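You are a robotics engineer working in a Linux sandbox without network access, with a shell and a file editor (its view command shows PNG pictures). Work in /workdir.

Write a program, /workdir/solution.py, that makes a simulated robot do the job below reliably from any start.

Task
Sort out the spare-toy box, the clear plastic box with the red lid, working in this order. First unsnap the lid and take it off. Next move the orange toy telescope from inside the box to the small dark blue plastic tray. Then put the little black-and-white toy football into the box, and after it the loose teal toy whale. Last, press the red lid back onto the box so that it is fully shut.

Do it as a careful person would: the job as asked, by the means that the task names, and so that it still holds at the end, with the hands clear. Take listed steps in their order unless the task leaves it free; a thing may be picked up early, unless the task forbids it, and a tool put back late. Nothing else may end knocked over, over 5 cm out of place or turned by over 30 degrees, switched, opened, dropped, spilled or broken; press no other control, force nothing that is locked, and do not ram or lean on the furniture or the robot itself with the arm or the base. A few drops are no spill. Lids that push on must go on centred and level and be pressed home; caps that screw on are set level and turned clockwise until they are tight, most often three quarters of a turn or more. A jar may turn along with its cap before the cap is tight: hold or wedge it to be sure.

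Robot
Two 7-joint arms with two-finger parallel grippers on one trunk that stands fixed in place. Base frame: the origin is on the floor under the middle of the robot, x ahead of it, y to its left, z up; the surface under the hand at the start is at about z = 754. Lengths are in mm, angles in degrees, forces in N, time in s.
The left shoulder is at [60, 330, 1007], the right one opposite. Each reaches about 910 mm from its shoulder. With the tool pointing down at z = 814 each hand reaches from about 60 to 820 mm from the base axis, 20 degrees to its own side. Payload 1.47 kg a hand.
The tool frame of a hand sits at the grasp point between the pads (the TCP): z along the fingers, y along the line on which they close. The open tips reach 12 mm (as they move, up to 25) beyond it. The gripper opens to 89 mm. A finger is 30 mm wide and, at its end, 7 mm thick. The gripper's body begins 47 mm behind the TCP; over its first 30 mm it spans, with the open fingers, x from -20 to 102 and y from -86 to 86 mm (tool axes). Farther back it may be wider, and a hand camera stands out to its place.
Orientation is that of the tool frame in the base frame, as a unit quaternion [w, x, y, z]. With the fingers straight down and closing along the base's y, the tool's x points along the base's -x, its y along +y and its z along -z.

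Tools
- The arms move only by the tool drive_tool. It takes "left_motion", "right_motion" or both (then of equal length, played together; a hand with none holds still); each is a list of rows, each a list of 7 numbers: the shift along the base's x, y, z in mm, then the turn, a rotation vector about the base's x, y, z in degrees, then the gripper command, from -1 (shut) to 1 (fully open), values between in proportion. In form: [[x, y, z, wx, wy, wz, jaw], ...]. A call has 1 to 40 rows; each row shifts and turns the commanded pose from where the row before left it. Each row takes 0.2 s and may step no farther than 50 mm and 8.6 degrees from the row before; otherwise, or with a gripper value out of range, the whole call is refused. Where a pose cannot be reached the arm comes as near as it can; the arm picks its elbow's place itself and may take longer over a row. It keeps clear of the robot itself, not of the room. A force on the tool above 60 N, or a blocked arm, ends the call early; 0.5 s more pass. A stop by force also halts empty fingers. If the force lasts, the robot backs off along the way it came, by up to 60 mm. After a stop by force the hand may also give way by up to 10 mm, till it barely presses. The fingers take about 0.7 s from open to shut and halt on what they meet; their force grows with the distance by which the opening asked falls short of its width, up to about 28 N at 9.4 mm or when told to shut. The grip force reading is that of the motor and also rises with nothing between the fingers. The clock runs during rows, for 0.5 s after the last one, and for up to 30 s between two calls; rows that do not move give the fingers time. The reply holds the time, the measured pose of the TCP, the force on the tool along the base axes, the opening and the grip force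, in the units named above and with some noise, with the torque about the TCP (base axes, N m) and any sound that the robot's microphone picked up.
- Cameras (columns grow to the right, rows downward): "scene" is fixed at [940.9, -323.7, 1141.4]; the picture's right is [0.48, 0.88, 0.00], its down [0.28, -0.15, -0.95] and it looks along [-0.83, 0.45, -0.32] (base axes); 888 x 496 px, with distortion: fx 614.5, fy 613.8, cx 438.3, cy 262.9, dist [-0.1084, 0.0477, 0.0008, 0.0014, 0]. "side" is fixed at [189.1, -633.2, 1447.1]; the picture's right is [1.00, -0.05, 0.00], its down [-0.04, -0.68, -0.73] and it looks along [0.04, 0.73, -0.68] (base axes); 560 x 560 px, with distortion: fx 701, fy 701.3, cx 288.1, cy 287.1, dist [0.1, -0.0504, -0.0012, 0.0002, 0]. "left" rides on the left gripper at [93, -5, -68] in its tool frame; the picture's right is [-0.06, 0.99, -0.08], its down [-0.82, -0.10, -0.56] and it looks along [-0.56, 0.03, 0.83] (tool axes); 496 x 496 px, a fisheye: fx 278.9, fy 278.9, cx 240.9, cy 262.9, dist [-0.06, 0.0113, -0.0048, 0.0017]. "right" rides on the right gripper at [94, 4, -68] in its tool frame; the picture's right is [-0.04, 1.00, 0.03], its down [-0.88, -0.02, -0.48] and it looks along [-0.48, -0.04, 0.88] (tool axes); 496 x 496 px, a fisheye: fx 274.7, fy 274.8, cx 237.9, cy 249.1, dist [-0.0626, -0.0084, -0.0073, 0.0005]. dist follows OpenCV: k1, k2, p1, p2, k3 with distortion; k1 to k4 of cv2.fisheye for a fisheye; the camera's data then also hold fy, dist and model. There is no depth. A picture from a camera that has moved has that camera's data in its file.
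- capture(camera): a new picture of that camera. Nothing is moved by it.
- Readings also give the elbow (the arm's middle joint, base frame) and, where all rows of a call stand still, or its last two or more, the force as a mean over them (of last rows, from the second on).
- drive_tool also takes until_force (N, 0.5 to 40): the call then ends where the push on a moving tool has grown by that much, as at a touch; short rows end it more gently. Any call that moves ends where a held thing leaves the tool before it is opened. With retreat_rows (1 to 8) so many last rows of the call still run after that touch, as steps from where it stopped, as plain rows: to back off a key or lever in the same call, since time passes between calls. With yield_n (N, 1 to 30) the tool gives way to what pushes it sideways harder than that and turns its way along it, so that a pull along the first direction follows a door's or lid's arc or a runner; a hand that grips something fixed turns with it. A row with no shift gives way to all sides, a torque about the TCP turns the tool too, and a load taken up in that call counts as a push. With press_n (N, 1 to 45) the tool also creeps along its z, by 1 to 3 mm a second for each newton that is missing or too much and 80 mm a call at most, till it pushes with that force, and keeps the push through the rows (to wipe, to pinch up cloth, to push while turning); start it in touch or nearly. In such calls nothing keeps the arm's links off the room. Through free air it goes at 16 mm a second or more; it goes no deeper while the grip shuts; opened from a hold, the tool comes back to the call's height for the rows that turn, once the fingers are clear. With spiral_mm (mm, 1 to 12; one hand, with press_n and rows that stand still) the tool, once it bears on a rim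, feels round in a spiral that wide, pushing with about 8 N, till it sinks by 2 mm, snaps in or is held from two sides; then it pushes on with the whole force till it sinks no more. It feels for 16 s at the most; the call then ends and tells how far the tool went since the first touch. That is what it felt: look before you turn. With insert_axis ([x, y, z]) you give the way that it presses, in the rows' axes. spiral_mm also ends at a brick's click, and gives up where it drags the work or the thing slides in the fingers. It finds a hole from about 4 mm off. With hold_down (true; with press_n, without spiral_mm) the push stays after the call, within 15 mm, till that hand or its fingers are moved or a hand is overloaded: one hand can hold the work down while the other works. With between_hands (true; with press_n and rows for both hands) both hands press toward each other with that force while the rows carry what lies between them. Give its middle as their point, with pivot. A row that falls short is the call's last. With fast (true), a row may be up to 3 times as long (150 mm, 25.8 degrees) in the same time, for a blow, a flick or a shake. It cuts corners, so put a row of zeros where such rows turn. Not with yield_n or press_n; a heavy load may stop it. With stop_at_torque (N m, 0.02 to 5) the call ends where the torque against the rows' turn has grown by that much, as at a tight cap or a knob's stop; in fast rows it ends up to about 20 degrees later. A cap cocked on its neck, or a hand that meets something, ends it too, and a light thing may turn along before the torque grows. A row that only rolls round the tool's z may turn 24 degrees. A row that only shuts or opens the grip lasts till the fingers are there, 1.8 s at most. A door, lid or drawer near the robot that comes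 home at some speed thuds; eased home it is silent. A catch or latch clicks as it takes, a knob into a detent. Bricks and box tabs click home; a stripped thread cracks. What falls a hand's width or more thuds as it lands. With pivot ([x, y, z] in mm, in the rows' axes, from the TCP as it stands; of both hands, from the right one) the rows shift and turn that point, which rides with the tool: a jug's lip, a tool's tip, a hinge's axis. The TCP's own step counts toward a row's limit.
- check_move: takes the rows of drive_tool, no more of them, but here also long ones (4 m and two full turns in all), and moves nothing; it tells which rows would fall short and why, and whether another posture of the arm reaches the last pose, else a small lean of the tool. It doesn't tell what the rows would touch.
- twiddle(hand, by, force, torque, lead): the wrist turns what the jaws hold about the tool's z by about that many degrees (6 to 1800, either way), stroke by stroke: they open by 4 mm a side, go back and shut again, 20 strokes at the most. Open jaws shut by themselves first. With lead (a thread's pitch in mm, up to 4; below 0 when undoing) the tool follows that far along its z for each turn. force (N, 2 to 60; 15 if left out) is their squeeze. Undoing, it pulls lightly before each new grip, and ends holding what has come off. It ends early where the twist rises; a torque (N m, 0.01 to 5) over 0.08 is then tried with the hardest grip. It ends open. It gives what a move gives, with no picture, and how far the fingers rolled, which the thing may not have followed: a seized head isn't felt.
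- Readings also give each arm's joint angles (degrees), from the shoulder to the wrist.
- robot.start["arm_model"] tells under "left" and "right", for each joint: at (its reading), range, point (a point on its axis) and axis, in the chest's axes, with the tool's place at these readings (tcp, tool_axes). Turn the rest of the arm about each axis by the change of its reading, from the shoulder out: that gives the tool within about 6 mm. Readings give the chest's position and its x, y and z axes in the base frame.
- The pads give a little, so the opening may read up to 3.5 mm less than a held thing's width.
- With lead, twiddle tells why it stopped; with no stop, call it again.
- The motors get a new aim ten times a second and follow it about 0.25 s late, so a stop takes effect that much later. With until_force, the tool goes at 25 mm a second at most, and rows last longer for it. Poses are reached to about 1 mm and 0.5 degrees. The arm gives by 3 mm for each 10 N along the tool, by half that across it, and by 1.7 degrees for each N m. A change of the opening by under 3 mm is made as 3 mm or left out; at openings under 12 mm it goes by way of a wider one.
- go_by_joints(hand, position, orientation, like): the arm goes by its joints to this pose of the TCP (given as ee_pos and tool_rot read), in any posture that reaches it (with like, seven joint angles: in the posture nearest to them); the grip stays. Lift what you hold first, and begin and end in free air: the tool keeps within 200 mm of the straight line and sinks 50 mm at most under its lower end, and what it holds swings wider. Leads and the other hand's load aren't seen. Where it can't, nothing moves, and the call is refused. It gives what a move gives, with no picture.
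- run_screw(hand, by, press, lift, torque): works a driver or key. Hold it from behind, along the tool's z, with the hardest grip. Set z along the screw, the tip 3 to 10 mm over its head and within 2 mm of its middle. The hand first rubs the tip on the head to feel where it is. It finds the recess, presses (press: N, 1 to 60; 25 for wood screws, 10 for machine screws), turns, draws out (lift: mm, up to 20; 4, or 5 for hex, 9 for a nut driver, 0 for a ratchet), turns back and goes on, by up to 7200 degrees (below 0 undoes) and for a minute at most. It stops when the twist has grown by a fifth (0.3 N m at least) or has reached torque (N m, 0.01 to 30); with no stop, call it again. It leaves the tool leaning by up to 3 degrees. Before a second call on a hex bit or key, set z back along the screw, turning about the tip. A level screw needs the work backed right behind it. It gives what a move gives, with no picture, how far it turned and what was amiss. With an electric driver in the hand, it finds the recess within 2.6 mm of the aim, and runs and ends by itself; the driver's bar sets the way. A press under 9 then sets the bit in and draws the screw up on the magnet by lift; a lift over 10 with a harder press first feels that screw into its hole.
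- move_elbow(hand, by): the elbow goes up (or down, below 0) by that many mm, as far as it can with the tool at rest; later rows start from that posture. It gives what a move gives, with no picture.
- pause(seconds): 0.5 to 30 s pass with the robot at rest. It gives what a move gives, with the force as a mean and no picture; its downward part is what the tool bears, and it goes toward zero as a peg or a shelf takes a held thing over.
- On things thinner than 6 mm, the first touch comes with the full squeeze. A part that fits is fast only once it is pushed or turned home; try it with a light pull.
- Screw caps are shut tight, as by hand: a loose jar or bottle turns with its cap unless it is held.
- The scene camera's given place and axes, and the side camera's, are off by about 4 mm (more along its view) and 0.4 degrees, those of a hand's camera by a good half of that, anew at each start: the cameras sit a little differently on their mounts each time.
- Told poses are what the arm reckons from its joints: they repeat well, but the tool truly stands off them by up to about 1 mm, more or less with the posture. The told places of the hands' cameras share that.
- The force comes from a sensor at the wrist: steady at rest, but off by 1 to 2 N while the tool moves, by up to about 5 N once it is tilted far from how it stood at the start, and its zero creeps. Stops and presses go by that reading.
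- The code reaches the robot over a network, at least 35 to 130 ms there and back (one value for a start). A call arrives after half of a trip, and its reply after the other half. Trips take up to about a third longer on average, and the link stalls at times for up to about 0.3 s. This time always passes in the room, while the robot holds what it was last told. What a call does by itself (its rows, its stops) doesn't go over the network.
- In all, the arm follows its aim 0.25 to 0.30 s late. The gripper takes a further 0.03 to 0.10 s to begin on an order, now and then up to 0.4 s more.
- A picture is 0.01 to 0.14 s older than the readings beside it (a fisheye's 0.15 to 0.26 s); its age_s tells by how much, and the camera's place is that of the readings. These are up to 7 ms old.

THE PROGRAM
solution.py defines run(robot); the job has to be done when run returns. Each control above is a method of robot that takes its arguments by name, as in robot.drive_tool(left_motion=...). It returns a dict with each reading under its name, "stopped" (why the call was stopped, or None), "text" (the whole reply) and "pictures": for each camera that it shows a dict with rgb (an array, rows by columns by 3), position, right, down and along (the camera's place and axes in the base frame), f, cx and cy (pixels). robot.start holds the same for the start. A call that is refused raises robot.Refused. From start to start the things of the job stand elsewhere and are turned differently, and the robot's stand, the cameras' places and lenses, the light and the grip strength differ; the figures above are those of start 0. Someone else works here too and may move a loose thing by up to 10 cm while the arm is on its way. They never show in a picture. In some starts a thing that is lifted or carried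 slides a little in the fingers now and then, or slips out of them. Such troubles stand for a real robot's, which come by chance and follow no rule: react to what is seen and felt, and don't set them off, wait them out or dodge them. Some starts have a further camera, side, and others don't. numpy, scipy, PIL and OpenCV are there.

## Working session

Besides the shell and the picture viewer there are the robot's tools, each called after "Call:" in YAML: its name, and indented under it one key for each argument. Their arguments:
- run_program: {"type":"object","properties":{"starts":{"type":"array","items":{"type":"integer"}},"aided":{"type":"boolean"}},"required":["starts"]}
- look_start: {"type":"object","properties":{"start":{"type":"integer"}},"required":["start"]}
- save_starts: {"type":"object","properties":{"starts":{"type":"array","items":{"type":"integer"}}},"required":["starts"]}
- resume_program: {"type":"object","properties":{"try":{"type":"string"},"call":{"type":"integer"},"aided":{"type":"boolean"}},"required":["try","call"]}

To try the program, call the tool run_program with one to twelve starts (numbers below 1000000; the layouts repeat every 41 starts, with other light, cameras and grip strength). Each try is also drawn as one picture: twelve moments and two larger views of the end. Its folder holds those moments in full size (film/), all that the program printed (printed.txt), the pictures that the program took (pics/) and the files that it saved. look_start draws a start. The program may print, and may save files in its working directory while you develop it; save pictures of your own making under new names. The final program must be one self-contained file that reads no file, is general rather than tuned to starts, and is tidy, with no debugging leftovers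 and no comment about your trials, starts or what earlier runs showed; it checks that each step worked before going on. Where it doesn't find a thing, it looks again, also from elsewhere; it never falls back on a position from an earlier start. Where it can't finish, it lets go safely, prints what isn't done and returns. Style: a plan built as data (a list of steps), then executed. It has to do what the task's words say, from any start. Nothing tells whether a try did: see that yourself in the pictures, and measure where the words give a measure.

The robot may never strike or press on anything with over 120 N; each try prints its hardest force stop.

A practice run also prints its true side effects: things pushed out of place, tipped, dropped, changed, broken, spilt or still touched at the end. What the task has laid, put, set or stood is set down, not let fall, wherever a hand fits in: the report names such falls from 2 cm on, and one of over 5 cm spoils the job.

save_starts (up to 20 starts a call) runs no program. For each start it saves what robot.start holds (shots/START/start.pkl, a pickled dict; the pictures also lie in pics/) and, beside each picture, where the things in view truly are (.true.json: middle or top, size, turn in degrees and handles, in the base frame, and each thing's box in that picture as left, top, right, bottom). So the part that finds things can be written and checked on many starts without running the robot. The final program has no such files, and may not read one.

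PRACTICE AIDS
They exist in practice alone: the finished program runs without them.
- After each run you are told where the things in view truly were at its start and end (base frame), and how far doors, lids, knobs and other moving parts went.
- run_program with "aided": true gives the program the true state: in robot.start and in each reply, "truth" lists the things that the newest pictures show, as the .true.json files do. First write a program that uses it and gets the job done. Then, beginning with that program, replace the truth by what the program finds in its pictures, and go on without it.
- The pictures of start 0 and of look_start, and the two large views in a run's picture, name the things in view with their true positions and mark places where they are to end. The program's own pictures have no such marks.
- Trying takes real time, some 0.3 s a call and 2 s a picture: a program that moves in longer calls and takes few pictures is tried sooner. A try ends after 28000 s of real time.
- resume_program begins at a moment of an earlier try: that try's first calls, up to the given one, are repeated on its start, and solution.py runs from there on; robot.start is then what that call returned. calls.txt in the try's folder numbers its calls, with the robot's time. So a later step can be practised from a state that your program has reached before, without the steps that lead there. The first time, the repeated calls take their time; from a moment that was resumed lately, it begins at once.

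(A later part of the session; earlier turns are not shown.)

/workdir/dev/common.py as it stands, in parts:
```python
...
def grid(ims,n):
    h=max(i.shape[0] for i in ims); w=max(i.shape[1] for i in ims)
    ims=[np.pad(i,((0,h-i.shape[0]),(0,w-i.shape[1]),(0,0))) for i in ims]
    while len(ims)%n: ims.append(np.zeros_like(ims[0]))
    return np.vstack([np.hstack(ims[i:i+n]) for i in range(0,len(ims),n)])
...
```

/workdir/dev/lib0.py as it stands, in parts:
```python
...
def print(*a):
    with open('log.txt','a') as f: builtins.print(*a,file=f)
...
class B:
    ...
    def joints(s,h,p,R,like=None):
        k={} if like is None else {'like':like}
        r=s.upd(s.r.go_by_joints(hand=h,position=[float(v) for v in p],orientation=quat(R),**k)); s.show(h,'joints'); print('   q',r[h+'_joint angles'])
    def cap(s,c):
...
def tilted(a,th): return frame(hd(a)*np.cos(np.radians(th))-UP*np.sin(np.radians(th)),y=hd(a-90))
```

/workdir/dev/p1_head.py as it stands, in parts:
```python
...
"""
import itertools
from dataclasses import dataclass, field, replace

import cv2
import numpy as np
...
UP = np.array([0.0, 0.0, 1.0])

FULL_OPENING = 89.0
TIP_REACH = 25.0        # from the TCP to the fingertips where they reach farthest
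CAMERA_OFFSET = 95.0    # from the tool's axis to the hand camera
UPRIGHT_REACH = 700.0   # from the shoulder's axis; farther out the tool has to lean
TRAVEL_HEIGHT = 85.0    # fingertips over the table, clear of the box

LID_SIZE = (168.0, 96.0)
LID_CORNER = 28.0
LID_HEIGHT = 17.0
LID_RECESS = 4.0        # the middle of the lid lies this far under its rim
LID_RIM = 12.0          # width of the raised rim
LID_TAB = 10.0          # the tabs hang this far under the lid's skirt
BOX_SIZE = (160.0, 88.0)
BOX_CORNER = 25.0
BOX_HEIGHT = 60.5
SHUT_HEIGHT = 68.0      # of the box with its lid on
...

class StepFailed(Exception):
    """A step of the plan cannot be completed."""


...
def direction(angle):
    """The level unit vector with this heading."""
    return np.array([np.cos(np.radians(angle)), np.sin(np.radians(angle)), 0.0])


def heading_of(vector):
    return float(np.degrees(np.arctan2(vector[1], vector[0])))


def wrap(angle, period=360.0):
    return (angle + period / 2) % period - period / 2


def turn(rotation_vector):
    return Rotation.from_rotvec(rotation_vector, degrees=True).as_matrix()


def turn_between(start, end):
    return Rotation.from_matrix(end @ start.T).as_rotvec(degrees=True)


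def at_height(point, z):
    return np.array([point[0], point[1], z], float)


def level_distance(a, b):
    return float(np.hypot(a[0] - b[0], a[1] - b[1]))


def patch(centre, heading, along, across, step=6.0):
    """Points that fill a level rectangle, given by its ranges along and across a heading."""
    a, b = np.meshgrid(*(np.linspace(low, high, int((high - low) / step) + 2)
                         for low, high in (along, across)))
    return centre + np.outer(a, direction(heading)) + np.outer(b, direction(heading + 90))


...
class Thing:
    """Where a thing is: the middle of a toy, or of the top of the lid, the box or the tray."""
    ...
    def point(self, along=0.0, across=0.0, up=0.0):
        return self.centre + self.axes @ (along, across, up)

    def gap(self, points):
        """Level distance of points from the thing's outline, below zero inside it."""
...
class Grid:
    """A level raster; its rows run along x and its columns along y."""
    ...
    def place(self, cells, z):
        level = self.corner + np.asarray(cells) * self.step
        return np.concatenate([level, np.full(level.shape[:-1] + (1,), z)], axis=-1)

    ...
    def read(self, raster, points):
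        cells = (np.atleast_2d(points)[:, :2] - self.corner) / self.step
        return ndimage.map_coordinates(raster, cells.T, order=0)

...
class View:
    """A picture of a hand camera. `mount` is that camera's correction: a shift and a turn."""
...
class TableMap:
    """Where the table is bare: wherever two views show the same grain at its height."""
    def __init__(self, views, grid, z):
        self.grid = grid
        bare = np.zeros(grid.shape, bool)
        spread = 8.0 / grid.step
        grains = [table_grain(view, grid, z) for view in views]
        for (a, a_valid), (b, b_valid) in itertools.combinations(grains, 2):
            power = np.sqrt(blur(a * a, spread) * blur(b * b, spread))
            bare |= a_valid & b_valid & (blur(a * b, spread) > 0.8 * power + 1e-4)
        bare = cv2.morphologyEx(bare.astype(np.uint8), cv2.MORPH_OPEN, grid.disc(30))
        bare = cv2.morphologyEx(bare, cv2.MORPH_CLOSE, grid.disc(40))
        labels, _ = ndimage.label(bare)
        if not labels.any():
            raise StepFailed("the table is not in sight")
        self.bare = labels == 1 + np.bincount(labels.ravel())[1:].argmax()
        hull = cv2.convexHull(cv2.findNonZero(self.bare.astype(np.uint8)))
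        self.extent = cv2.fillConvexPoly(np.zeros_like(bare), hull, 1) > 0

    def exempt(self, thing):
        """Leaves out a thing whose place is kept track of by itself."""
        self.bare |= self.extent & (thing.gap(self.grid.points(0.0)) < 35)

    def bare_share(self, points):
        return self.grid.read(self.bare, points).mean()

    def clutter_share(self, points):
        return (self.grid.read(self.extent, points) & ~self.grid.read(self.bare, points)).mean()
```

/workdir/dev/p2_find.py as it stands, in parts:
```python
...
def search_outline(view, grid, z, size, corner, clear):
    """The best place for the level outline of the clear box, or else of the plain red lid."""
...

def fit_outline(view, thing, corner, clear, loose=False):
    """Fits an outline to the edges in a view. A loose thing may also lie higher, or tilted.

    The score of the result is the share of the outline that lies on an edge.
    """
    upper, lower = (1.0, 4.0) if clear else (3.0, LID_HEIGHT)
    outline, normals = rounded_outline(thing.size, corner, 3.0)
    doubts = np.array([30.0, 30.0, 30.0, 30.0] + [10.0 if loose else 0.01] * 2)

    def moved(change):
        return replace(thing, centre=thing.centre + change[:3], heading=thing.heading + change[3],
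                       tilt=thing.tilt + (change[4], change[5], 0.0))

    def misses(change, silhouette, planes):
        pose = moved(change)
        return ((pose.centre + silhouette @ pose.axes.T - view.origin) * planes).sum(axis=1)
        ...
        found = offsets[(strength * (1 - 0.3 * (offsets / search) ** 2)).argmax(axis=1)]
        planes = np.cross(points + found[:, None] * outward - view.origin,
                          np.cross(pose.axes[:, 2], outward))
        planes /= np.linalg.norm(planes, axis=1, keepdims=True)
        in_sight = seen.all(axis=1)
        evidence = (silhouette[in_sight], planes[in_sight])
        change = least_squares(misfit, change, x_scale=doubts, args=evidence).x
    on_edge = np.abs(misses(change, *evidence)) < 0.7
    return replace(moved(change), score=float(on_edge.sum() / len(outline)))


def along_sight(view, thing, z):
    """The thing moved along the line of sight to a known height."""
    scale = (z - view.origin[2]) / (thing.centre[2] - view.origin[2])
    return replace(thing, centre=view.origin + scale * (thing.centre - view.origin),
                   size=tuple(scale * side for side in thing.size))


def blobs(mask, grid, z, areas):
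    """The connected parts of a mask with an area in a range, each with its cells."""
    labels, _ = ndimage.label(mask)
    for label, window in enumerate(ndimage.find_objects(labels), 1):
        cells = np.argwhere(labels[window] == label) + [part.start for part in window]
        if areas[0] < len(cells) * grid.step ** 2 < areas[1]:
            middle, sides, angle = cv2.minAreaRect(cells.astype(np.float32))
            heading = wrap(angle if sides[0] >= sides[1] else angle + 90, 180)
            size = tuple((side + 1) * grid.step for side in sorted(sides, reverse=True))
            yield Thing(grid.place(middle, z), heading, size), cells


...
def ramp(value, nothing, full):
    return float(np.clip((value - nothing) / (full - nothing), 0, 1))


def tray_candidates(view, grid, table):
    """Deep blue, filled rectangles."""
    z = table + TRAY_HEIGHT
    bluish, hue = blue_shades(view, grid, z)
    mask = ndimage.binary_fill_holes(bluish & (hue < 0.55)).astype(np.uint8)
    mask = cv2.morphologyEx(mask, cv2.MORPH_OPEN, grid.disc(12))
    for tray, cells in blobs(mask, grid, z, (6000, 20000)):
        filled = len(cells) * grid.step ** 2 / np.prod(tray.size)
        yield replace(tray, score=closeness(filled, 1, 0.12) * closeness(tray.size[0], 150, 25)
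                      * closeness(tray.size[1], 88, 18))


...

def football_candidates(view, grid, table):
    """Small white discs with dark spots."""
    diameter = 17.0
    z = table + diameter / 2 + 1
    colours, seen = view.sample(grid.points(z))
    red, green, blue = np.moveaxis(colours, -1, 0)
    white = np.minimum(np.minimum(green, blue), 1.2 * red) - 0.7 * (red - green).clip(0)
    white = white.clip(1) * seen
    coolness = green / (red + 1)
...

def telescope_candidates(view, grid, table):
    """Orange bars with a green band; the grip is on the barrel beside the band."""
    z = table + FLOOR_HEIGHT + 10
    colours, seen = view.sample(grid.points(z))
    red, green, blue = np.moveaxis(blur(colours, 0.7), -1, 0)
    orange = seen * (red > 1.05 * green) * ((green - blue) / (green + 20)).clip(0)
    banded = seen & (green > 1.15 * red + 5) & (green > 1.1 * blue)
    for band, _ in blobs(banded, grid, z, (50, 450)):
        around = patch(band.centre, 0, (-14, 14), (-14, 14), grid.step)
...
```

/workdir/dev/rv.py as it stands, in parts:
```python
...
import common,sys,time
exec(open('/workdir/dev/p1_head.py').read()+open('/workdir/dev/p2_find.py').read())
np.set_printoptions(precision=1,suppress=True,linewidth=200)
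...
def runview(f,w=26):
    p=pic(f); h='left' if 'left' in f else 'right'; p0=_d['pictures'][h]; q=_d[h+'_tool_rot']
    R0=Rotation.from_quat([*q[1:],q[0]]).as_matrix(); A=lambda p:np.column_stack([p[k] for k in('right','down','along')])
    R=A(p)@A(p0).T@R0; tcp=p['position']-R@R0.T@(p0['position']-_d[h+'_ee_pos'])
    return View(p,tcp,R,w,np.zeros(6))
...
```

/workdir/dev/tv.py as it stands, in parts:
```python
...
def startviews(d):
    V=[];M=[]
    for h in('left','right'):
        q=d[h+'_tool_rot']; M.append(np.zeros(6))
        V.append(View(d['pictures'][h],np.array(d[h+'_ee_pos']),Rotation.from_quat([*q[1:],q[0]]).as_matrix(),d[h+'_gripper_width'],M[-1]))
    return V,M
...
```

```bash
cd /workdir/dev && cat > p3_arm.py <<'E'
# -------------------------------------------------------------------------------------- arms

@dataclass
class Pose:
    """A hand's pose: its fingertips, the way its camera looks, and its tilt from upright."""
    tip: np.ndarray
    heading: float
    tilt: np.ndarray = field(default_factory=lambda: np.zeros(3))

    @classmethod
    def of_tool(cls, tcp, axes):
        hinge = np.cross(axes[:, 2], UP)
        sine = np.linalg.norm(hinge)
        tilt = hinge / max(sine, 1e-9) * np.degrees(np.arctan2(sine, -axes[2, 2]))
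        return cls(tcp + TIP_REACH * axes[:, 2], heading_of(turn(-tilt) @ -axes[:, 0]), tilt)

    @property
    def axes(self):
        return turn(self.tilt) @ turn(UP * self.heading) @ np.diag([-1.0, 1.0, -1.0])

    @property
    def tcp(self):
        return self.tip - TIP_REACH * self.axes[:, 2]

    def shifted(self, shift):
        return replace(self, tip=self.tip + shift)

    def raised_to(self, z):
        return replace(self, tip=at_height(self.tip, z))

    def toward(self, other, share):
        return Pose(self.tip + share * (other.tip - self.tip),
                    self.heading + share * wrap(other.heading - self.heading),
                    self.tilt + share * (other.tilt - self.tilt))


class Arm:
    """One arm with its gripper and camera. Both arms share the readings and the sounds heard."""

    def __init__(self, robot, side, readings, sounds):
        self.robot, self.side, self.readings, self.sounds = robot, side, readings, sounds
        self.sign = 1.0 if side == "left" else -1.0
        self.shoulder = np.add(readings["chest position"], readings["arm_model"][side]["point"][0])
        self.mount = np.zeros(6)
        self.aim = self.pose
        self.asked_opening = self.opening

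    def reading(self, name):
        return np.asarray(self.readings[f"{self.side}_{name}"], float)

    @property
    def pose(self):
        axes = Rotation.from_quat(np.roll(self.reading("tool_rot"), -1)).as_matrix()
        return Pose.of_tool(self.reading("ee_pos"), axes)

    @property
    def opening(self):
        return float(self.reading("gripper_width"))

    def radius(self, point):
        return level_distance(point, self.shoulder)

    def roll(self, pose):
        """About the last joint's angle at a pose: zero where the camera faces the shoulder."""
        return wrap(pose.heading - heading_of(self.shoulder - pose.tip))

    @property
    def present_roll(self):
        joint = self.sign * self.reading("joint angles")[-1]
        return joint + wrap(self.roll(self.aim) - joint)

    def over(self, tip, heading):
        """The hand pointing down at a place: upright, or leaning out where that is too far."""
        outward = heading_of(tip - self.shoulder)
        lean = np.clip((self.radius(tip) - UPRIGHT_REACH) / 4, 0, 35)
        return Pose(np.asarray(tip, float), heading, lean * direction(outward - 90))

    def path(self, waypoints, step):
        """One pose for each row on the way through the waypoints, within the wrist's range."""
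        path, start, start_roll = [], self.aim, self.present_roll
        for end in waypoints:
            swing = self.roll(end) - start_roll
            shares = np.linspace(0, 1, 21)

            def along(share):
                pose = start.toward(end, share)
                facing = heading_of(self.shoulder - pose.tip)
                return replace(pose, heading=facing + start_roll + share * swing)

            turning = max(np.linalg.norm(turn_between(along(a).axes, along(b).axes)) / (b - a)
                          for a, b in zip(shares, shares[1:]))
            rows = int(max(np.linalg.norm(end.tcp - start.tcp) / step, turning / 8)) + 1
            path += [along((row + 1) / rows) for row in range(rows)]
            start, start_roll = end, self.roll(end)
        return path

    def drive(self, path, **options):
        """Runs the rows of a path; gives the reason if they were stopped."""
        jaw = float(np.clip(2 * self.asked_opening / FULL_OPENING - 1, -1, 1))
        for first in range(0, len(path), MAX_ROWS):
            part = path[first:first + MAX_ROWS]
            rows = np.array([[*(b.tcp - a.tcp), *turn_between(a.axes, b.axes), jaw]
                             for a, b in zip([self.aim] + part, part)])
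            reply = self.robot.drive_tool(**{f"{self.side}_motion": rows.tolist()}, **options)
            self.take_in(reply)
            on_course = not reply["stopped"] and np.linalg.norm(self.pose.tip - part[-1].tip) < 2.5
            self.aim = part[-1].toward(self.pose, 0.25 if on_course else 1.0)
            if reply["stopped"]:
                return reply["stopped"]
        return None

    def take_in(self, reply):
        self.readings.update(reply)
        for heard in re.findall(r"heard:(.*)", reply["text"]):
            self.sounds.extend(re.findall(r"[a-z]+", heard))

    def move(self, *waypoints, opening=None, step=45.0, **options):
        """Goes through the waypoints, and makes sure that the hand got there."""
        if opening is not None:
            self.asked_opening = opening
        stopped = self.drive(self.path(waypoints, step), **options)
        if stopped:
            raise Setback(f"the {self.side} arm was {stopped}")
        if np.linalg.norm(self.pose.tip - waypoints[-1].tip) > 8:
            raise Setback(f"the {self.side} hand fell short of its aim")

    def touch_down(self, expected, force=1.5, beyond=7.0):
        """Lowers the hand till it touches; gives how far over the expected height that was."""
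        start = self.aim
        near = start.raised_to(min(start.tip[2], expected + 9))
        creep = np.arange(near.tip[2] - 1.5, min(near.tip[2], expected) - beyond, -1.5)
        stopped = self.drive(self.path([near], 5.0) + [start.raised_to(z) for z in creep],
                             until_force=force)
        if not stopped:
            raise Setback(f"the {self.side} hand felt nothing under it")
        if "force" not in stopped:
            raise Setback(f"the {self.side} arm was {stopped}")
        return self.pose.tip[2] - expected

    def set_jaws(self, opening):
        self.asked_opening = opening
        self.drive([self.aim])
        return self.opening

    def look(self):
        time.sleep(PICTURE_AGE)
        reply = self.robot.capture(camera=self.side)
        self.take_in(reply)
        return View(reply["pictures"][self.side], self.pose.tcp, self.pose.axes, self.opening,
                    self.mount)


E
python3 - <<'E'
s=open('p1_head.py').read()
s=s.replace("import itertools\n","import itertools\nimport re\nimport time\n")
s=s.replace('''class StepFailed(Exception):
    """A step of the plan cannot be completed."""''','''class Setback(Exception):
    """Something did not go as it should; the step has to be begun anew."""''').replace("StepFailed","Setback")
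s=s.replace('''FULL_OPENING = 89.0
''','''MAX_ROWS = 40
PICTURE_AGE = 0.25      # seconds by which a picture may lag behind the hand
FULL_OPENING = 89.0
''')
s=s.replace("CAMERA_OFFSET = 95.0    # from the tool's axis to the hand camera\n","")
s=s.replace('''TRAVEL_HEIGHT = 85.0    # fingertips over the table, clear of the box
''','''TABLE_GUESS = 754.0
TRAVEL_HEIGHT = 85.0    # fingertips over the table, clear of the box
''')
s=s.replace('''        self.extent = cv2.fillConvexPoly(np.zeros_like(bare), hull, 1) > 0
''','''        self.extent = cv2.fillConvexPoly(np.zeros_like(bare), hull, 1) > 0
        self.past_edge = np.maximum.accumulate(self.extent, axis=0)
''')
s=s.replace("return (self.grid.read(self.extent, points) & ~self.grid.read(self.bare, points)).mean()","return (self.grid.read(self.past_edge, points) > self.grid.read(self.bare, points)).mean()")
open('p1_head.py','w').write(s)

s=open('p2_find.py').read()
s=s.replace('''def fit_outline(view, thing, corner, clear, loose=False):
    """Fits an outline to the edges in a view. A loose thing may also lie higher, or tilted.

    The score of the result is the share of the outline that lies on an edge.
''','''def fit_outline(view, thing, corner, clear, tilt_doubts=(0.01, 0.01)):
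    """Fits an outline to the edges in a view, with leeway to tilt about its long and short axes.

    The score of the result is the share of the outline in sight that lies on an edge.
''')
s=s.replace("doubts = np.array([30.0, 30.0, 30.0, 30.0] + [10.0 if loose else 0.01] * 2)","doubts = np.array([30.0, 30.0, 30.0, 30.0, *tilt_doubts])")
s=s.replace("tilt=thing.tilt + (change[4], change[5], 0.0))","tilt=thing.tilt + turn(UP * thing.heading)[:, :2] @ change[4:])")
s=s.replace("    return replace(moved(change), score=float(on_edge.sum() / len(outline)))","    return replace(moved(change), score=on_edge.sum() / max(len(on_edge), 0.7 * len(outline)))")
old=s[s.index("def along_sight"):s.index("def blobs")]
s=s.replace(old,'')
s=s.replace('''def tray_candidates(''','''def lid_candidates(view, grid, table):
    """Plain red outlines, at the height of the box or lying lower."""
    for height in (SHUT_HEIGHT, LID_HEIGHT + LID_TAB / 2):
        rough = search_outline(view, grid, table + height - 3, LID_SIZE, LID_CORNER, clear=False)
        lid = fit_lid(view, replace(rough, centre=rough.centre + 3 * UP))
        yield replace(lid, score=ramp(lid.score, 0.4, 1.0) * ramp(rough.score, 0.1, 0.25))


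def fit_lid(view, lid, tilt_doubts=(5.0, 5.0)):
    return fit_outline(view, lid, LID_CORNER, False, tilt_doubts)


def box_candidates(view, grid, table):
    """The milky rim of the open box."""
    rough = search_outline(view, grid, table + BOX_HEIGHT, BOX_SIZE, BOX_CORNER, clear=True)
    box = fit_outline(view, rough, BOX_CORNER, clear=True)
    yield replace(box, score=ramp(box.score, 0.2, 0.8) * ramp(rough.score, 0.15, 0.4))


def tray_candidates(''')
open('p2_find.py','w').write(s)
E
cat > p4_job.py <<'E'
# --------------------------------------------------------------------------------------- job

FINDERS = {"lid": (lid_candidates, 2.0), "box": (box_candidates, 2.0),
           "tray": (tray_candidates, 1.0), "telescope": (telescope_candidates, 1.0),
           "football": (football_candidates, 1.0), "whale": (whale_candidates, 1.0)}
TOYS = ("telescope", "football", "whale")
WORKSPACE = ((500.0, 0.0), (380.0, 600.0))      # its middle and half its size
LOOKOUTS = [("left", 430, 260, 90), ("right", 430, -140, -90), ("left", 400, 200, 180),
            ("right", 480, -150, 180), ("right", 330, -60, -90), ("right", 480, 60, -90)]
LOOKOUT_HEIGHT = 310.0
RIM_OFFSET = LID_SIZE[1] / 2 - 5.0              # from the lid's middle to the pinch
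PINCH_OPENING = LID_RIM + 10.0
TOY_OPENING = 38.0
HOLD_TILT = 68.0


def rim_pose(lid, up):
    """The left hand over the rim of the lid's left side."""
    return Pose(lid.point(0.0, RIM_OFFSET, up), lid.heading + 180, lid.tilt)


def pinched_lid(pose):
    """Where the lid is when a hand at this pose pinches its rim."""
    rim = Thing(pose.tip, wrap(pose.heading - 180), LID_SIZE, tilt=pose.tilt)
    return replace(rim, centre=rim.point(0.0, -RIM_OFFSET, LID_RECESS))


def holding_pose(box, along, across, z):
    """The right hand, nearly level and with its camera up, pointing at the box's near end."""
    return Pose(at_height(box.point(along, across), z), box.heading + 180,
                HOLD_TILT * direction(box.heading - 90))


class Job:
    """What is known of the table and the things on it, and the actions that the plan calls."""

    def __init__(self, robot):
        self.robot = robot
        self.sounds = []
        readings = dict(robot.start)
        self.arms = {side: Arm(robot, side, readings, self.sounds) for side in ("left", "right")}
        self.left, self.right = self.arms.values()
        self.table = TABLE_GUESS
        self.survey_views = []
        self.map = None
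        self.things = {}
        self.held = {}
        self.box_home = None
        self.lid_shut = True
        self.attempt = 0

    def perform(self, step):
        """Tries a step till it has worked, starting afresh from empty hands after a setback."""
        for self.attempt in range(step.attempts):
            try:
                self.let_go()
                step.action(self, *step.arguments)
                return True
            except (Setback, self.robot.Refused) as setback:
                print(f"{step.title}: {setback}")
        return False

    # ---- moving about

    def travel(self, arm, goal, opening=None):
        """Goes to a pose over the things on the table, turning where the camera has room."""
        level = self.table + TRAVEL_HEIGHT
        if arm.aim.tip[2] < level - 5 and level_distance(arm.aim.tip, goal.tip) > 10:
            arm.move(arm.aim.raised_to(level), step=20.0)
        end = goal.raised_to(max(goal.tip[2], level))
        route = [end]
        if self.map and self.swept_clutter(arm, route) > 0.2:
            rolls = np.clip(arm.present_roll, -170, 170), arm.roll(end)
            spots = [arm.aim.toward(end, share).tip - (back, 0, 0)
                     for share in (0, 0.5, 1) for back in (0, 100)]
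            detours = [[arm.over(spot, heading_of(arm.shoulder - spot) + roll) for roll in rolls]
                       + [end] for spot in spots if arm.radius(spot) > 220]
            route = min([route] + detours, key=lambda route: self.swept_clutter(arm, route)
                        + 0.03 * len(arm.path(route, 45.0)))
        arm.move(*route, opening=opening, step=30.0 if arm in self.held else 45.0)
        if goal.tip[2] < end.tip[2]:
            arm.move(goal, step=15.0)

    def swept_clutter(self, arm, route):
        return sum(self.camera_clutter(pose) for pose in arm.path(route, 45.0)
                   if pose.tip[2] < self.table + 220)

    def camera_clutter(self, pose):
        return self.map.clutter_share(patch(pose.tip, pose.heading, (-150, -60), (-45, 45), 15.0))

    def rest(self, arm):
        tip = np.array([300.0, arm.sign * 450.0, self.table + 270.0])
        if np.linalg.norm(arm.aim.tip - tip) > 20:
            self.travel(arm, Pose(tip, heading_of(arm.shoulder - tip)))

    def engage(self, arm):
        """Leaves the room over the table to one arm."""
        self.rest(self.left if arm is self.right else self.right)

    def crowding(self, points, names, margin):
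        """How deep the points reach into the named things and a margin round them."""
        return sum(max(margin - self.things[name].gap(points).min(), 0)
                   for name in names if name in self.things)

    def best_heading(self, arm, tip, wanted, slack, obstacles=()):
        """A heading near the wanted line that suits the wrist and has room for the hand."""
        def cost(heading):
            pose = Pose(tip, heading)
            roll = arm.roll(pose)
            fingers = patch(tip, heading, (-16, 16), (-34, 34))
            knuckles = patch(tip, heading, (-16, 16), (-52, 52))
            tall = [name for name in obstacles if name == "box"]
            return ((wrap(heading - wanted, 180) / slack) ** 2 + 10 * max(abs(roll) - 150, 0)
                    + abs(roll - arm.present_roll) / 300 + 8 * self.camera_clutter(pose)
                    + 0.4 * self.crowding(fingers, obstacles, 6)
                    + 0.2 * self.crowding(knuckles, tall, 3))

        return min(wanted + np.arange(0, 360, 7.5), key=cost)

    def free_place(self, name, thing, preferred):
        """The place nearest to the preferred one where a thing can lie on the bare table."""
        half = np.array(thing.size) / 2 + 12
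        others = [other for other in self.things if other != name]

        def cost(centre):
            area = patch(centre, thing.heading, (-half[0], half[0]), (-half[1], half[1]), 10.0)
            return (level_distance(centre, preferred) + 1500 * (1 - self.map.bare_share(area))
                    + 20 * self.crowding(area, others, 25))

        return min([preferred, *patch(preferred, thing.heading, (-150, 150), (-300, 150), 20.0)],
                   key=cost)

    def let_go(self):
        """Sets down whatever the hands hold, and lifts them clear."""
        if self.held.get(self.left) == "lid" and self.lid_shut:
            self.release(self.left)
        for arm, name in list(self.held.items()):
            if name == "box":
                continue
            if arm.opening < 5:
                del self.held[arm]
            elif name == "lid":
                self.set_lid_aside()
            else:
                self.set_toy_aside(arm, name)
        if self.held.get(self.right) == "box":
            self.release_box()

    def release(self, arm):
        arm.set_jaws(arm.opening + 11)
        self.held.pop(arm, None)
        arm.move(arm.aim.raised_to(max(self.table + TRAVEL_HEIGHT, arm.aim.tip[2] + 25)), step=20.0)

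    def withdraw(self):
        for arm in self.arms.values():
            self.rest(arm)

    # ---- looking

    def survey(self):
        """Corrects the cameras, maps the bare table and finds the things on it."""
        views = [arm.look() for arm in self.arms.values()]
        for side, x, y, heading in LOOKOUTS[:3]:
            arm = self.arms[side]
            arm.move(Pose(np.array([x, y, self.table + LOOKOUT_HEIGHT]), heading))
            views.append(arm.look())
        self.survey_views = views
        self.table = self.calibrate(10.0)
        self.map = TableMap(views, Grid(*WORKSPACE, 2.0), self.table)
        for name in ("lid", "tray", "whale", "football"):
            if self.spot(name, views, *WORKSPACE):
                self.map.exempt(self.things[name])

    def calibrate(self, table_doubt):
        return calibrate(self.survey_views, [arm.mount for arm in self.arms.values()],
                         Grid(*WORKSPACE, 2.0), self.table, table_doubt)

    def spot(self, name, views, middle, half_size):
        """The likeliest sight of a thing in a region, if any; it stands free, not in clutter."""
        finder, step = FINDERS[name]
        best = None
        for view in views:
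            for thing in finder(view, Grid(middle, half_size, step), self.table):
                reach = thing.size[0] / 2 + 40
                ground = patch(thing.centre, 0.0, (-reach, reach), (-reach, reach))
                if name not in TOYS:
                    ground = ground[thing.gap(ground) > 20]
                thing.score *= ((1 - self.map.clutter_share(ground))
                                * ramp(self.map.bare_share(ground), 0.1, 0.4))
                if thing.score > (best.score if best else 0.25):
                    best = thing
        if best:
            self.things[name] = best
        return best

    def search(self, arm, name):
        """Looks for a thing all over the table, from one lookout after another."""
        for side, x, y, heading in sorted(LOOKOUTS, key=lambda lookout: lookout[0] != arm.side):
            scout = self.arms[side]
            self.engage(scout)
            self.travel(scout, Pose(np.array([x, y, self.table + LOOKOUT_HEIGHT]), heading))
            if self.spot(name, [scout.look()], *WORKSPACE):
                self.engage(arm)
                return
        raise Setback(f"the {name} is nowhere in sight")

    def locate(self, arm, name, viewpoint, opening=None):
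        """Looks at a thing from close by, and follows it if it is not where it was last seen."""
        self.engage(arm)
        for _ in range(5):
            if name not in self.things:
                self.search(arm, name)
            expected = self.things[name]
            self.travel(arm, viewpoint(expected), opening)
            self.view = arm.look()
            found = self.spot(name, [self.view], expected.centre, 130 + expected.size[0] / 2)
            if not found:
                del self.things[name]
            elif level_distance(found.centre, expected.centre) < 20:
                return found
        raise Setback(f"the {name} cannot be made out from close by")

    def locate_lid(self):
        return self.locate(self.left, "lid", self.overview, PINCH_OPENING)

    def overview(self, thing):
        """The left hand with its camera straight over the lid or the box."""
        tip = thing.centre - 65 * direction(thing.heading) + 75 * UP
        return self.left.over(tip, thing.heading + 180)

    def locate_container(self, arm, name, opening=None):
        def viewpoint(container):
            heading = self.heading_in(arm, name)
            tip = at_height(container.centre + 40 * direction(heading), self.table + TRAVEL_HEIGHT)
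            return arm.over(tip, heading)

        return self.locate(arm, name, viewpoint, opening)

    def heading_in(self, arm, name):
        """The jaws open along the box, which is too narrow for them, but across the tray."""
        container = self.things[name]
        if name == "box":
            return self.best_heading(arm, container.centre, container.heading + 90, 3.0)
        return self.best_heading(arm, container.centre, container.heading, 20.0)

    def lies_in(self, name, container):
        return (container in self.things
                and self.things[container].gap(self.things[name].centre) < -3)

    # ---- the lid

    def take_off_lid(self):
        lid = self.locate_lid()
        if self.lid_shut:
            for name in ("tray", "whale", "football"):
                self.spot(name, [self.view], lid.centre, 250)
            self.pinch(replace(lid, tilt=np.zeros(3)))
            self.unsnap()
        elif self.lies_aside(lid):
            return
        else:
            self.pinch(lid)
        self.let_go()
        if not self.lies_aside(self.locate_lid()):
            raise Setback("the lid does not lie beside the box")

    def lies_aside(self, lid):
        return lid.centre[2] < self.table + 35 and np.linalg.norm(lid.tilt) < 10

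    def pinch(self, lid):
        """Takes the lid by its rim: one finger in the recess, the other on the skirt."""
        self.travel(self.left, rim_pose(lid, 20), PINCH_OPENING)
        leeway = (0.01, 0.01) if self.lid_shut else (0.3, 0.3)
        seen = fit_lid(self.left.look(), lid, leeway)
        if seen.score < 0.55 or np.linalg.norm(seen.centre - lid.centre) > 6:
            raise Setback("the lid is not where it was")
        lid = self.things["lid"] = seen
        grip = rim_pose(lid, -LID_RECESS)
        self.left.move(grip.shifted(12 * UP), step=10.0)
        if abs(self.left.touch_down(grip.tip[2], force=2.0, beyond=10.0)) > 8:
            raise Setback("the fingers missed the lid's recess")
        self.left.move(self.left.aim.shifted(-0.7 * UP))
        if abs(self.left.set_jaws(0) - LID_RIM) > 4:
            self.release(self.left)
            raise Setback("the fingers missed the lid's rim")
        self.held[self.left] = "lid"

    def unsnap(self):
        """Holds the box with the right hand and pulls up the pinched rim."""
        lid = pinched_lid(self.left.pose)
        self.table = lid.centre[2] - SHUT_HEIGHT
        self.calibrate(0.5)
        box = Thing(at_height(lid.centre, self.table + BOX_HEIGHT), lid.heading, BOX_SIZE)
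        self.things["box"] = box
        self.box_home = self.box_home or box
        self.slide_box(self.holding_place())
        self.hold_box()
        self.lid_shut = False
        self.left.move(self.left.aim.shifted(10 * UP), step=1.3, until_force=40)

    def holding_place(self):
        """The nearest place for the box at which the right hand has room to hold it."""
        box = self.things["box"]
        others = ("tray", "whale", "football")
        caution = 12.0 * self.attempt

        def cost(place):
            effort = level_distance(place.centre, box.centre) + 2 * abs(place.heading - box.heading)
            lane = patch(place.centre, place.heading, (-225, -30), (-65, 65), 12.0)
            body = patch(place.centre, place.heading, (-80, 80), (-45, 45), 12.0)
            wrist = [place.point(along) for along in (-260, -320, -380)]
            faults = (self.right.radius(place.centre) - UPRIGHT_REACH + 30,
                      self.right.radius(wrist[1]) - 590 + caution,
                      135 + caution - min(map(self.left.radius, wrist)),
                      -25 - place.heading, place.heading - 45)
            return (effort + 10 * np.clip(faults, 0, None).sum()
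                    + 10 * self.crowding(np.vstack([lane, body]), others, 6)
                    + 500 * (1 - self.map.bare_share(body)))

        shifts = itertools.product((-105, -75, -50, -30, -15, 0, 15, 30, 60, 100), repeat=2)
        return min((replace(box, centre=box.centre + (*shift, 0), heading=box.heading + swing)
                    for shift in shifts for swing in (-24, -16, -8, 0, 8, 16, 28, 45)), key=cost)

    def slide_box(self, place):
        """Slides the box over the table by the pinched lid."""
        box = self.things["box"]
        if level_distance(place.centre, box.centre) + abs(place.heading - box.heading) > 1:
            goal = rim_pose(place, 0).raised_to(self.left.aim.tip[2])
            stages = [self.left.aim.toward(goal, share) for share in np.linspace(0.1, 1, 10)]
            self.left.move(*stages, step=6.0)
            self.things["box"] = place

    def hold_box(self):
        box, high, low = self.things["box"], self.table + 100, self.table + 15
        beside = holding_pose(box, -90, -160, high)
        self.travel(self.right, replace(beside, tilt=np.zeros(3)), FULL_OPENING)
        self.held[self.right] = "box"
        self.right.move(beside, holding_pose(box, -88, 0, high), step=30.0)
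        self.right.move(holding_pose(box, -88, 0, low), step=5.0, until_force=5)
        self.right.move(holding_pose(box, -35, 0, low), step=5.0, until_force=6)
        if abs(self.right.set_jaws(0) - BOX_SIZE[1] + 10) > 8:
            raise Setback("the right hand has no hold of the box")

    def release_box(self):
        box, high = self.things["box"], self.table + 100
        beside = holding_pose(box, -90, -160, high)
        self.right.set_jaws(FULL_OPENING)
        if self.right.aim.tip[2] < high - 10:
            self.right.move(holding_pose(box, -90, 0, self.right.aim.tip[2] + 3), step=15.0)
            self.right.move(holding_pose(box, -90, 0, high), step=30.0)
        self.right.move(beside, replace(beside, tilt=np.zeros(3)))
        del self.held[self.right]

    def lift_lid(self):
        """Lifts the pinched lid till its tabs clear the box, and levels it."""
        start = self.left.aim
        level = max(self.table + SHUT_HEIGHT + 26, start.tip[2])
        self.left.move(start.raised_to(min(start.tip[2] + 15, level)),
                       Pose(at_height(start.tip, level), start.heading), step=12.0)

    def set_lid_aside(self):
        self.lift_lid()
        box, lid = self.things["box"], pinched_lid(self.left.aim)
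        lid.heading = box.heading
        lid.centre = at_height(self.free_place("lid", lid, box.point(0, 135)), lid.centre[2])
        self.left.move(rim_pose(lid, -LID_RECESS), step=25.0)
        lid.centre[2] = self.table + LID_HEIGHT + LID_TAB
        self.things["lid"] = lid
        self.left.touch_down(lid.centre[2] - LID_RECESS, beyond=14.0)
        self.release(self.left)

    def put_on_lid(self):
        if self.attempt:
            lid = self.locate_lid()
            if self.lies_on_box(lid) and self.seat_lid():
                return
            if not self.lies_aside(lid):
                self.take_off_lid()
        box = self.locate(self.left, "box", self.overview, PINCH_OPENING)
        self.pinch(self.locate_lid())
        self.lift_lid()
        self.lower_lid(Thing(at_height(box.centre, self.table + SHUT_HEIGHT), box.heading, LID_SIZE))
        if not (self.lies_on_box(self.locate_lid()) and self.seat_lid()):
            raise Setback("the lid does not sit on the box")

    def lower_lid(self, seat):
        """Lines up the pinched lid over its seat by sight, and lowers it."""
        self.left.move(rim_pose(seat, 24), step=25.0)
        hand = self.left.pose
        lid = fit_lid(self.left.look(), pinched_lid(hand), (0.01, 5.0))
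        if lid.score < 0.55:
            raise Setback("the lid has shifted in the fingers")
        swing = seat.axes @ lid.axes.T
        goal = Pose.of_tool(seat.centre + swing @ (hand.tcp - lid.centre), swing @ hand.axes)
        aside = -2.5 * direction(seat.heading)
        self.left.move(goal.shifted(aside + 25 * UP), step=10.0)
        way = self.left.path([goal.shifted(aside + 13 * UP), goal.shifted(12 * UP)], 2.0)
        if not self.left.drive(way, until_force=1.5):
            self.left.touch_down(goal.tip[2] + 1, force=1.5)
        self.things["lid"] = seat
        self.release(self.left)

    def lies_on_box(self, lid):
        return lid.centre[2] > self.table + SHUT_HEIGHT - 8 and np.linalg.norm(lid.tilt) < 16

    def touch_lid(self, along=0.0):
        """Puts the shut fingers on the lid; gives how far over its shut height it stands."""
        lid = self.things["lid"]
        recess = self.table + SHUT_HEIGHT - LID_RECESS
        pose = Pose(at_height(lid.point(along), recess + 26), lid.heading + 180)
        self.travel(self.left, pose, 0)
        return self.left.touch_down(recess + 1) + 1

    def seat_lid(self):
        """Rubs the lid round in a small spiral till it has dropped over the rim of the box."""
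        proud = self.touch_lid()
        for radius in (3.5, 6.0):
            if proud < 3.5:
                break
            start = self.left.aim
            spiral = [start.shifted(radius * min(0.4 + 0.15 * row, 1)
                                    * direction(start.heading + 45 * row)) for row in range(14)]
            self.left.drive(spiral + [start], press_n=3)
            proud += self.left.pose.tip[2] - start.tip[2]
        return abs(proud) < 3.5

    def return_box(self):
        """Slides the box back if it had to be moved far for the right hand."""
        lid, home = self.things["lid"], self.box_home
        if level_distance(lid.centre, home.centre) > 30 or abs(lid.heading - home.heading) > 18:
            lid = self.locate_lid()
            self.pinch(replace(lid, tilt=np.zeros(3)))
            self.slide_box(home)
            self.things["lid"] = pinched_lid(self.left.aim)
            self.release(self.left)

    def press_lid(self):
        for along, force in ((0, 38), (0, 45), (-50, 45), (50, 45)):
            self.locate_lid()
            if abs(self.touch_lid(along)) > 3.5:
                raise Setback("the lid does not sit level")
            self.left.drive([self.left.aim] * 8, press_n=force)
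            self.left.aim = self.left.pose
            self.left.move(self.left.aim.shifted(25 * UP), step=10.0)
            if [sound for sound in self.sounds if sound in ("pop", "snap")][-1:] == ["snap"]:
                self.lid_shut = True
                return
        raise Setback("the lid did not snap home")


@dataclass(frozen=True)
class Step:
    title: str
    action: Callable
    arguments: tuple = ()
    attempts: int = 5


def toys(): pass
E

```

```text
(no output)
```

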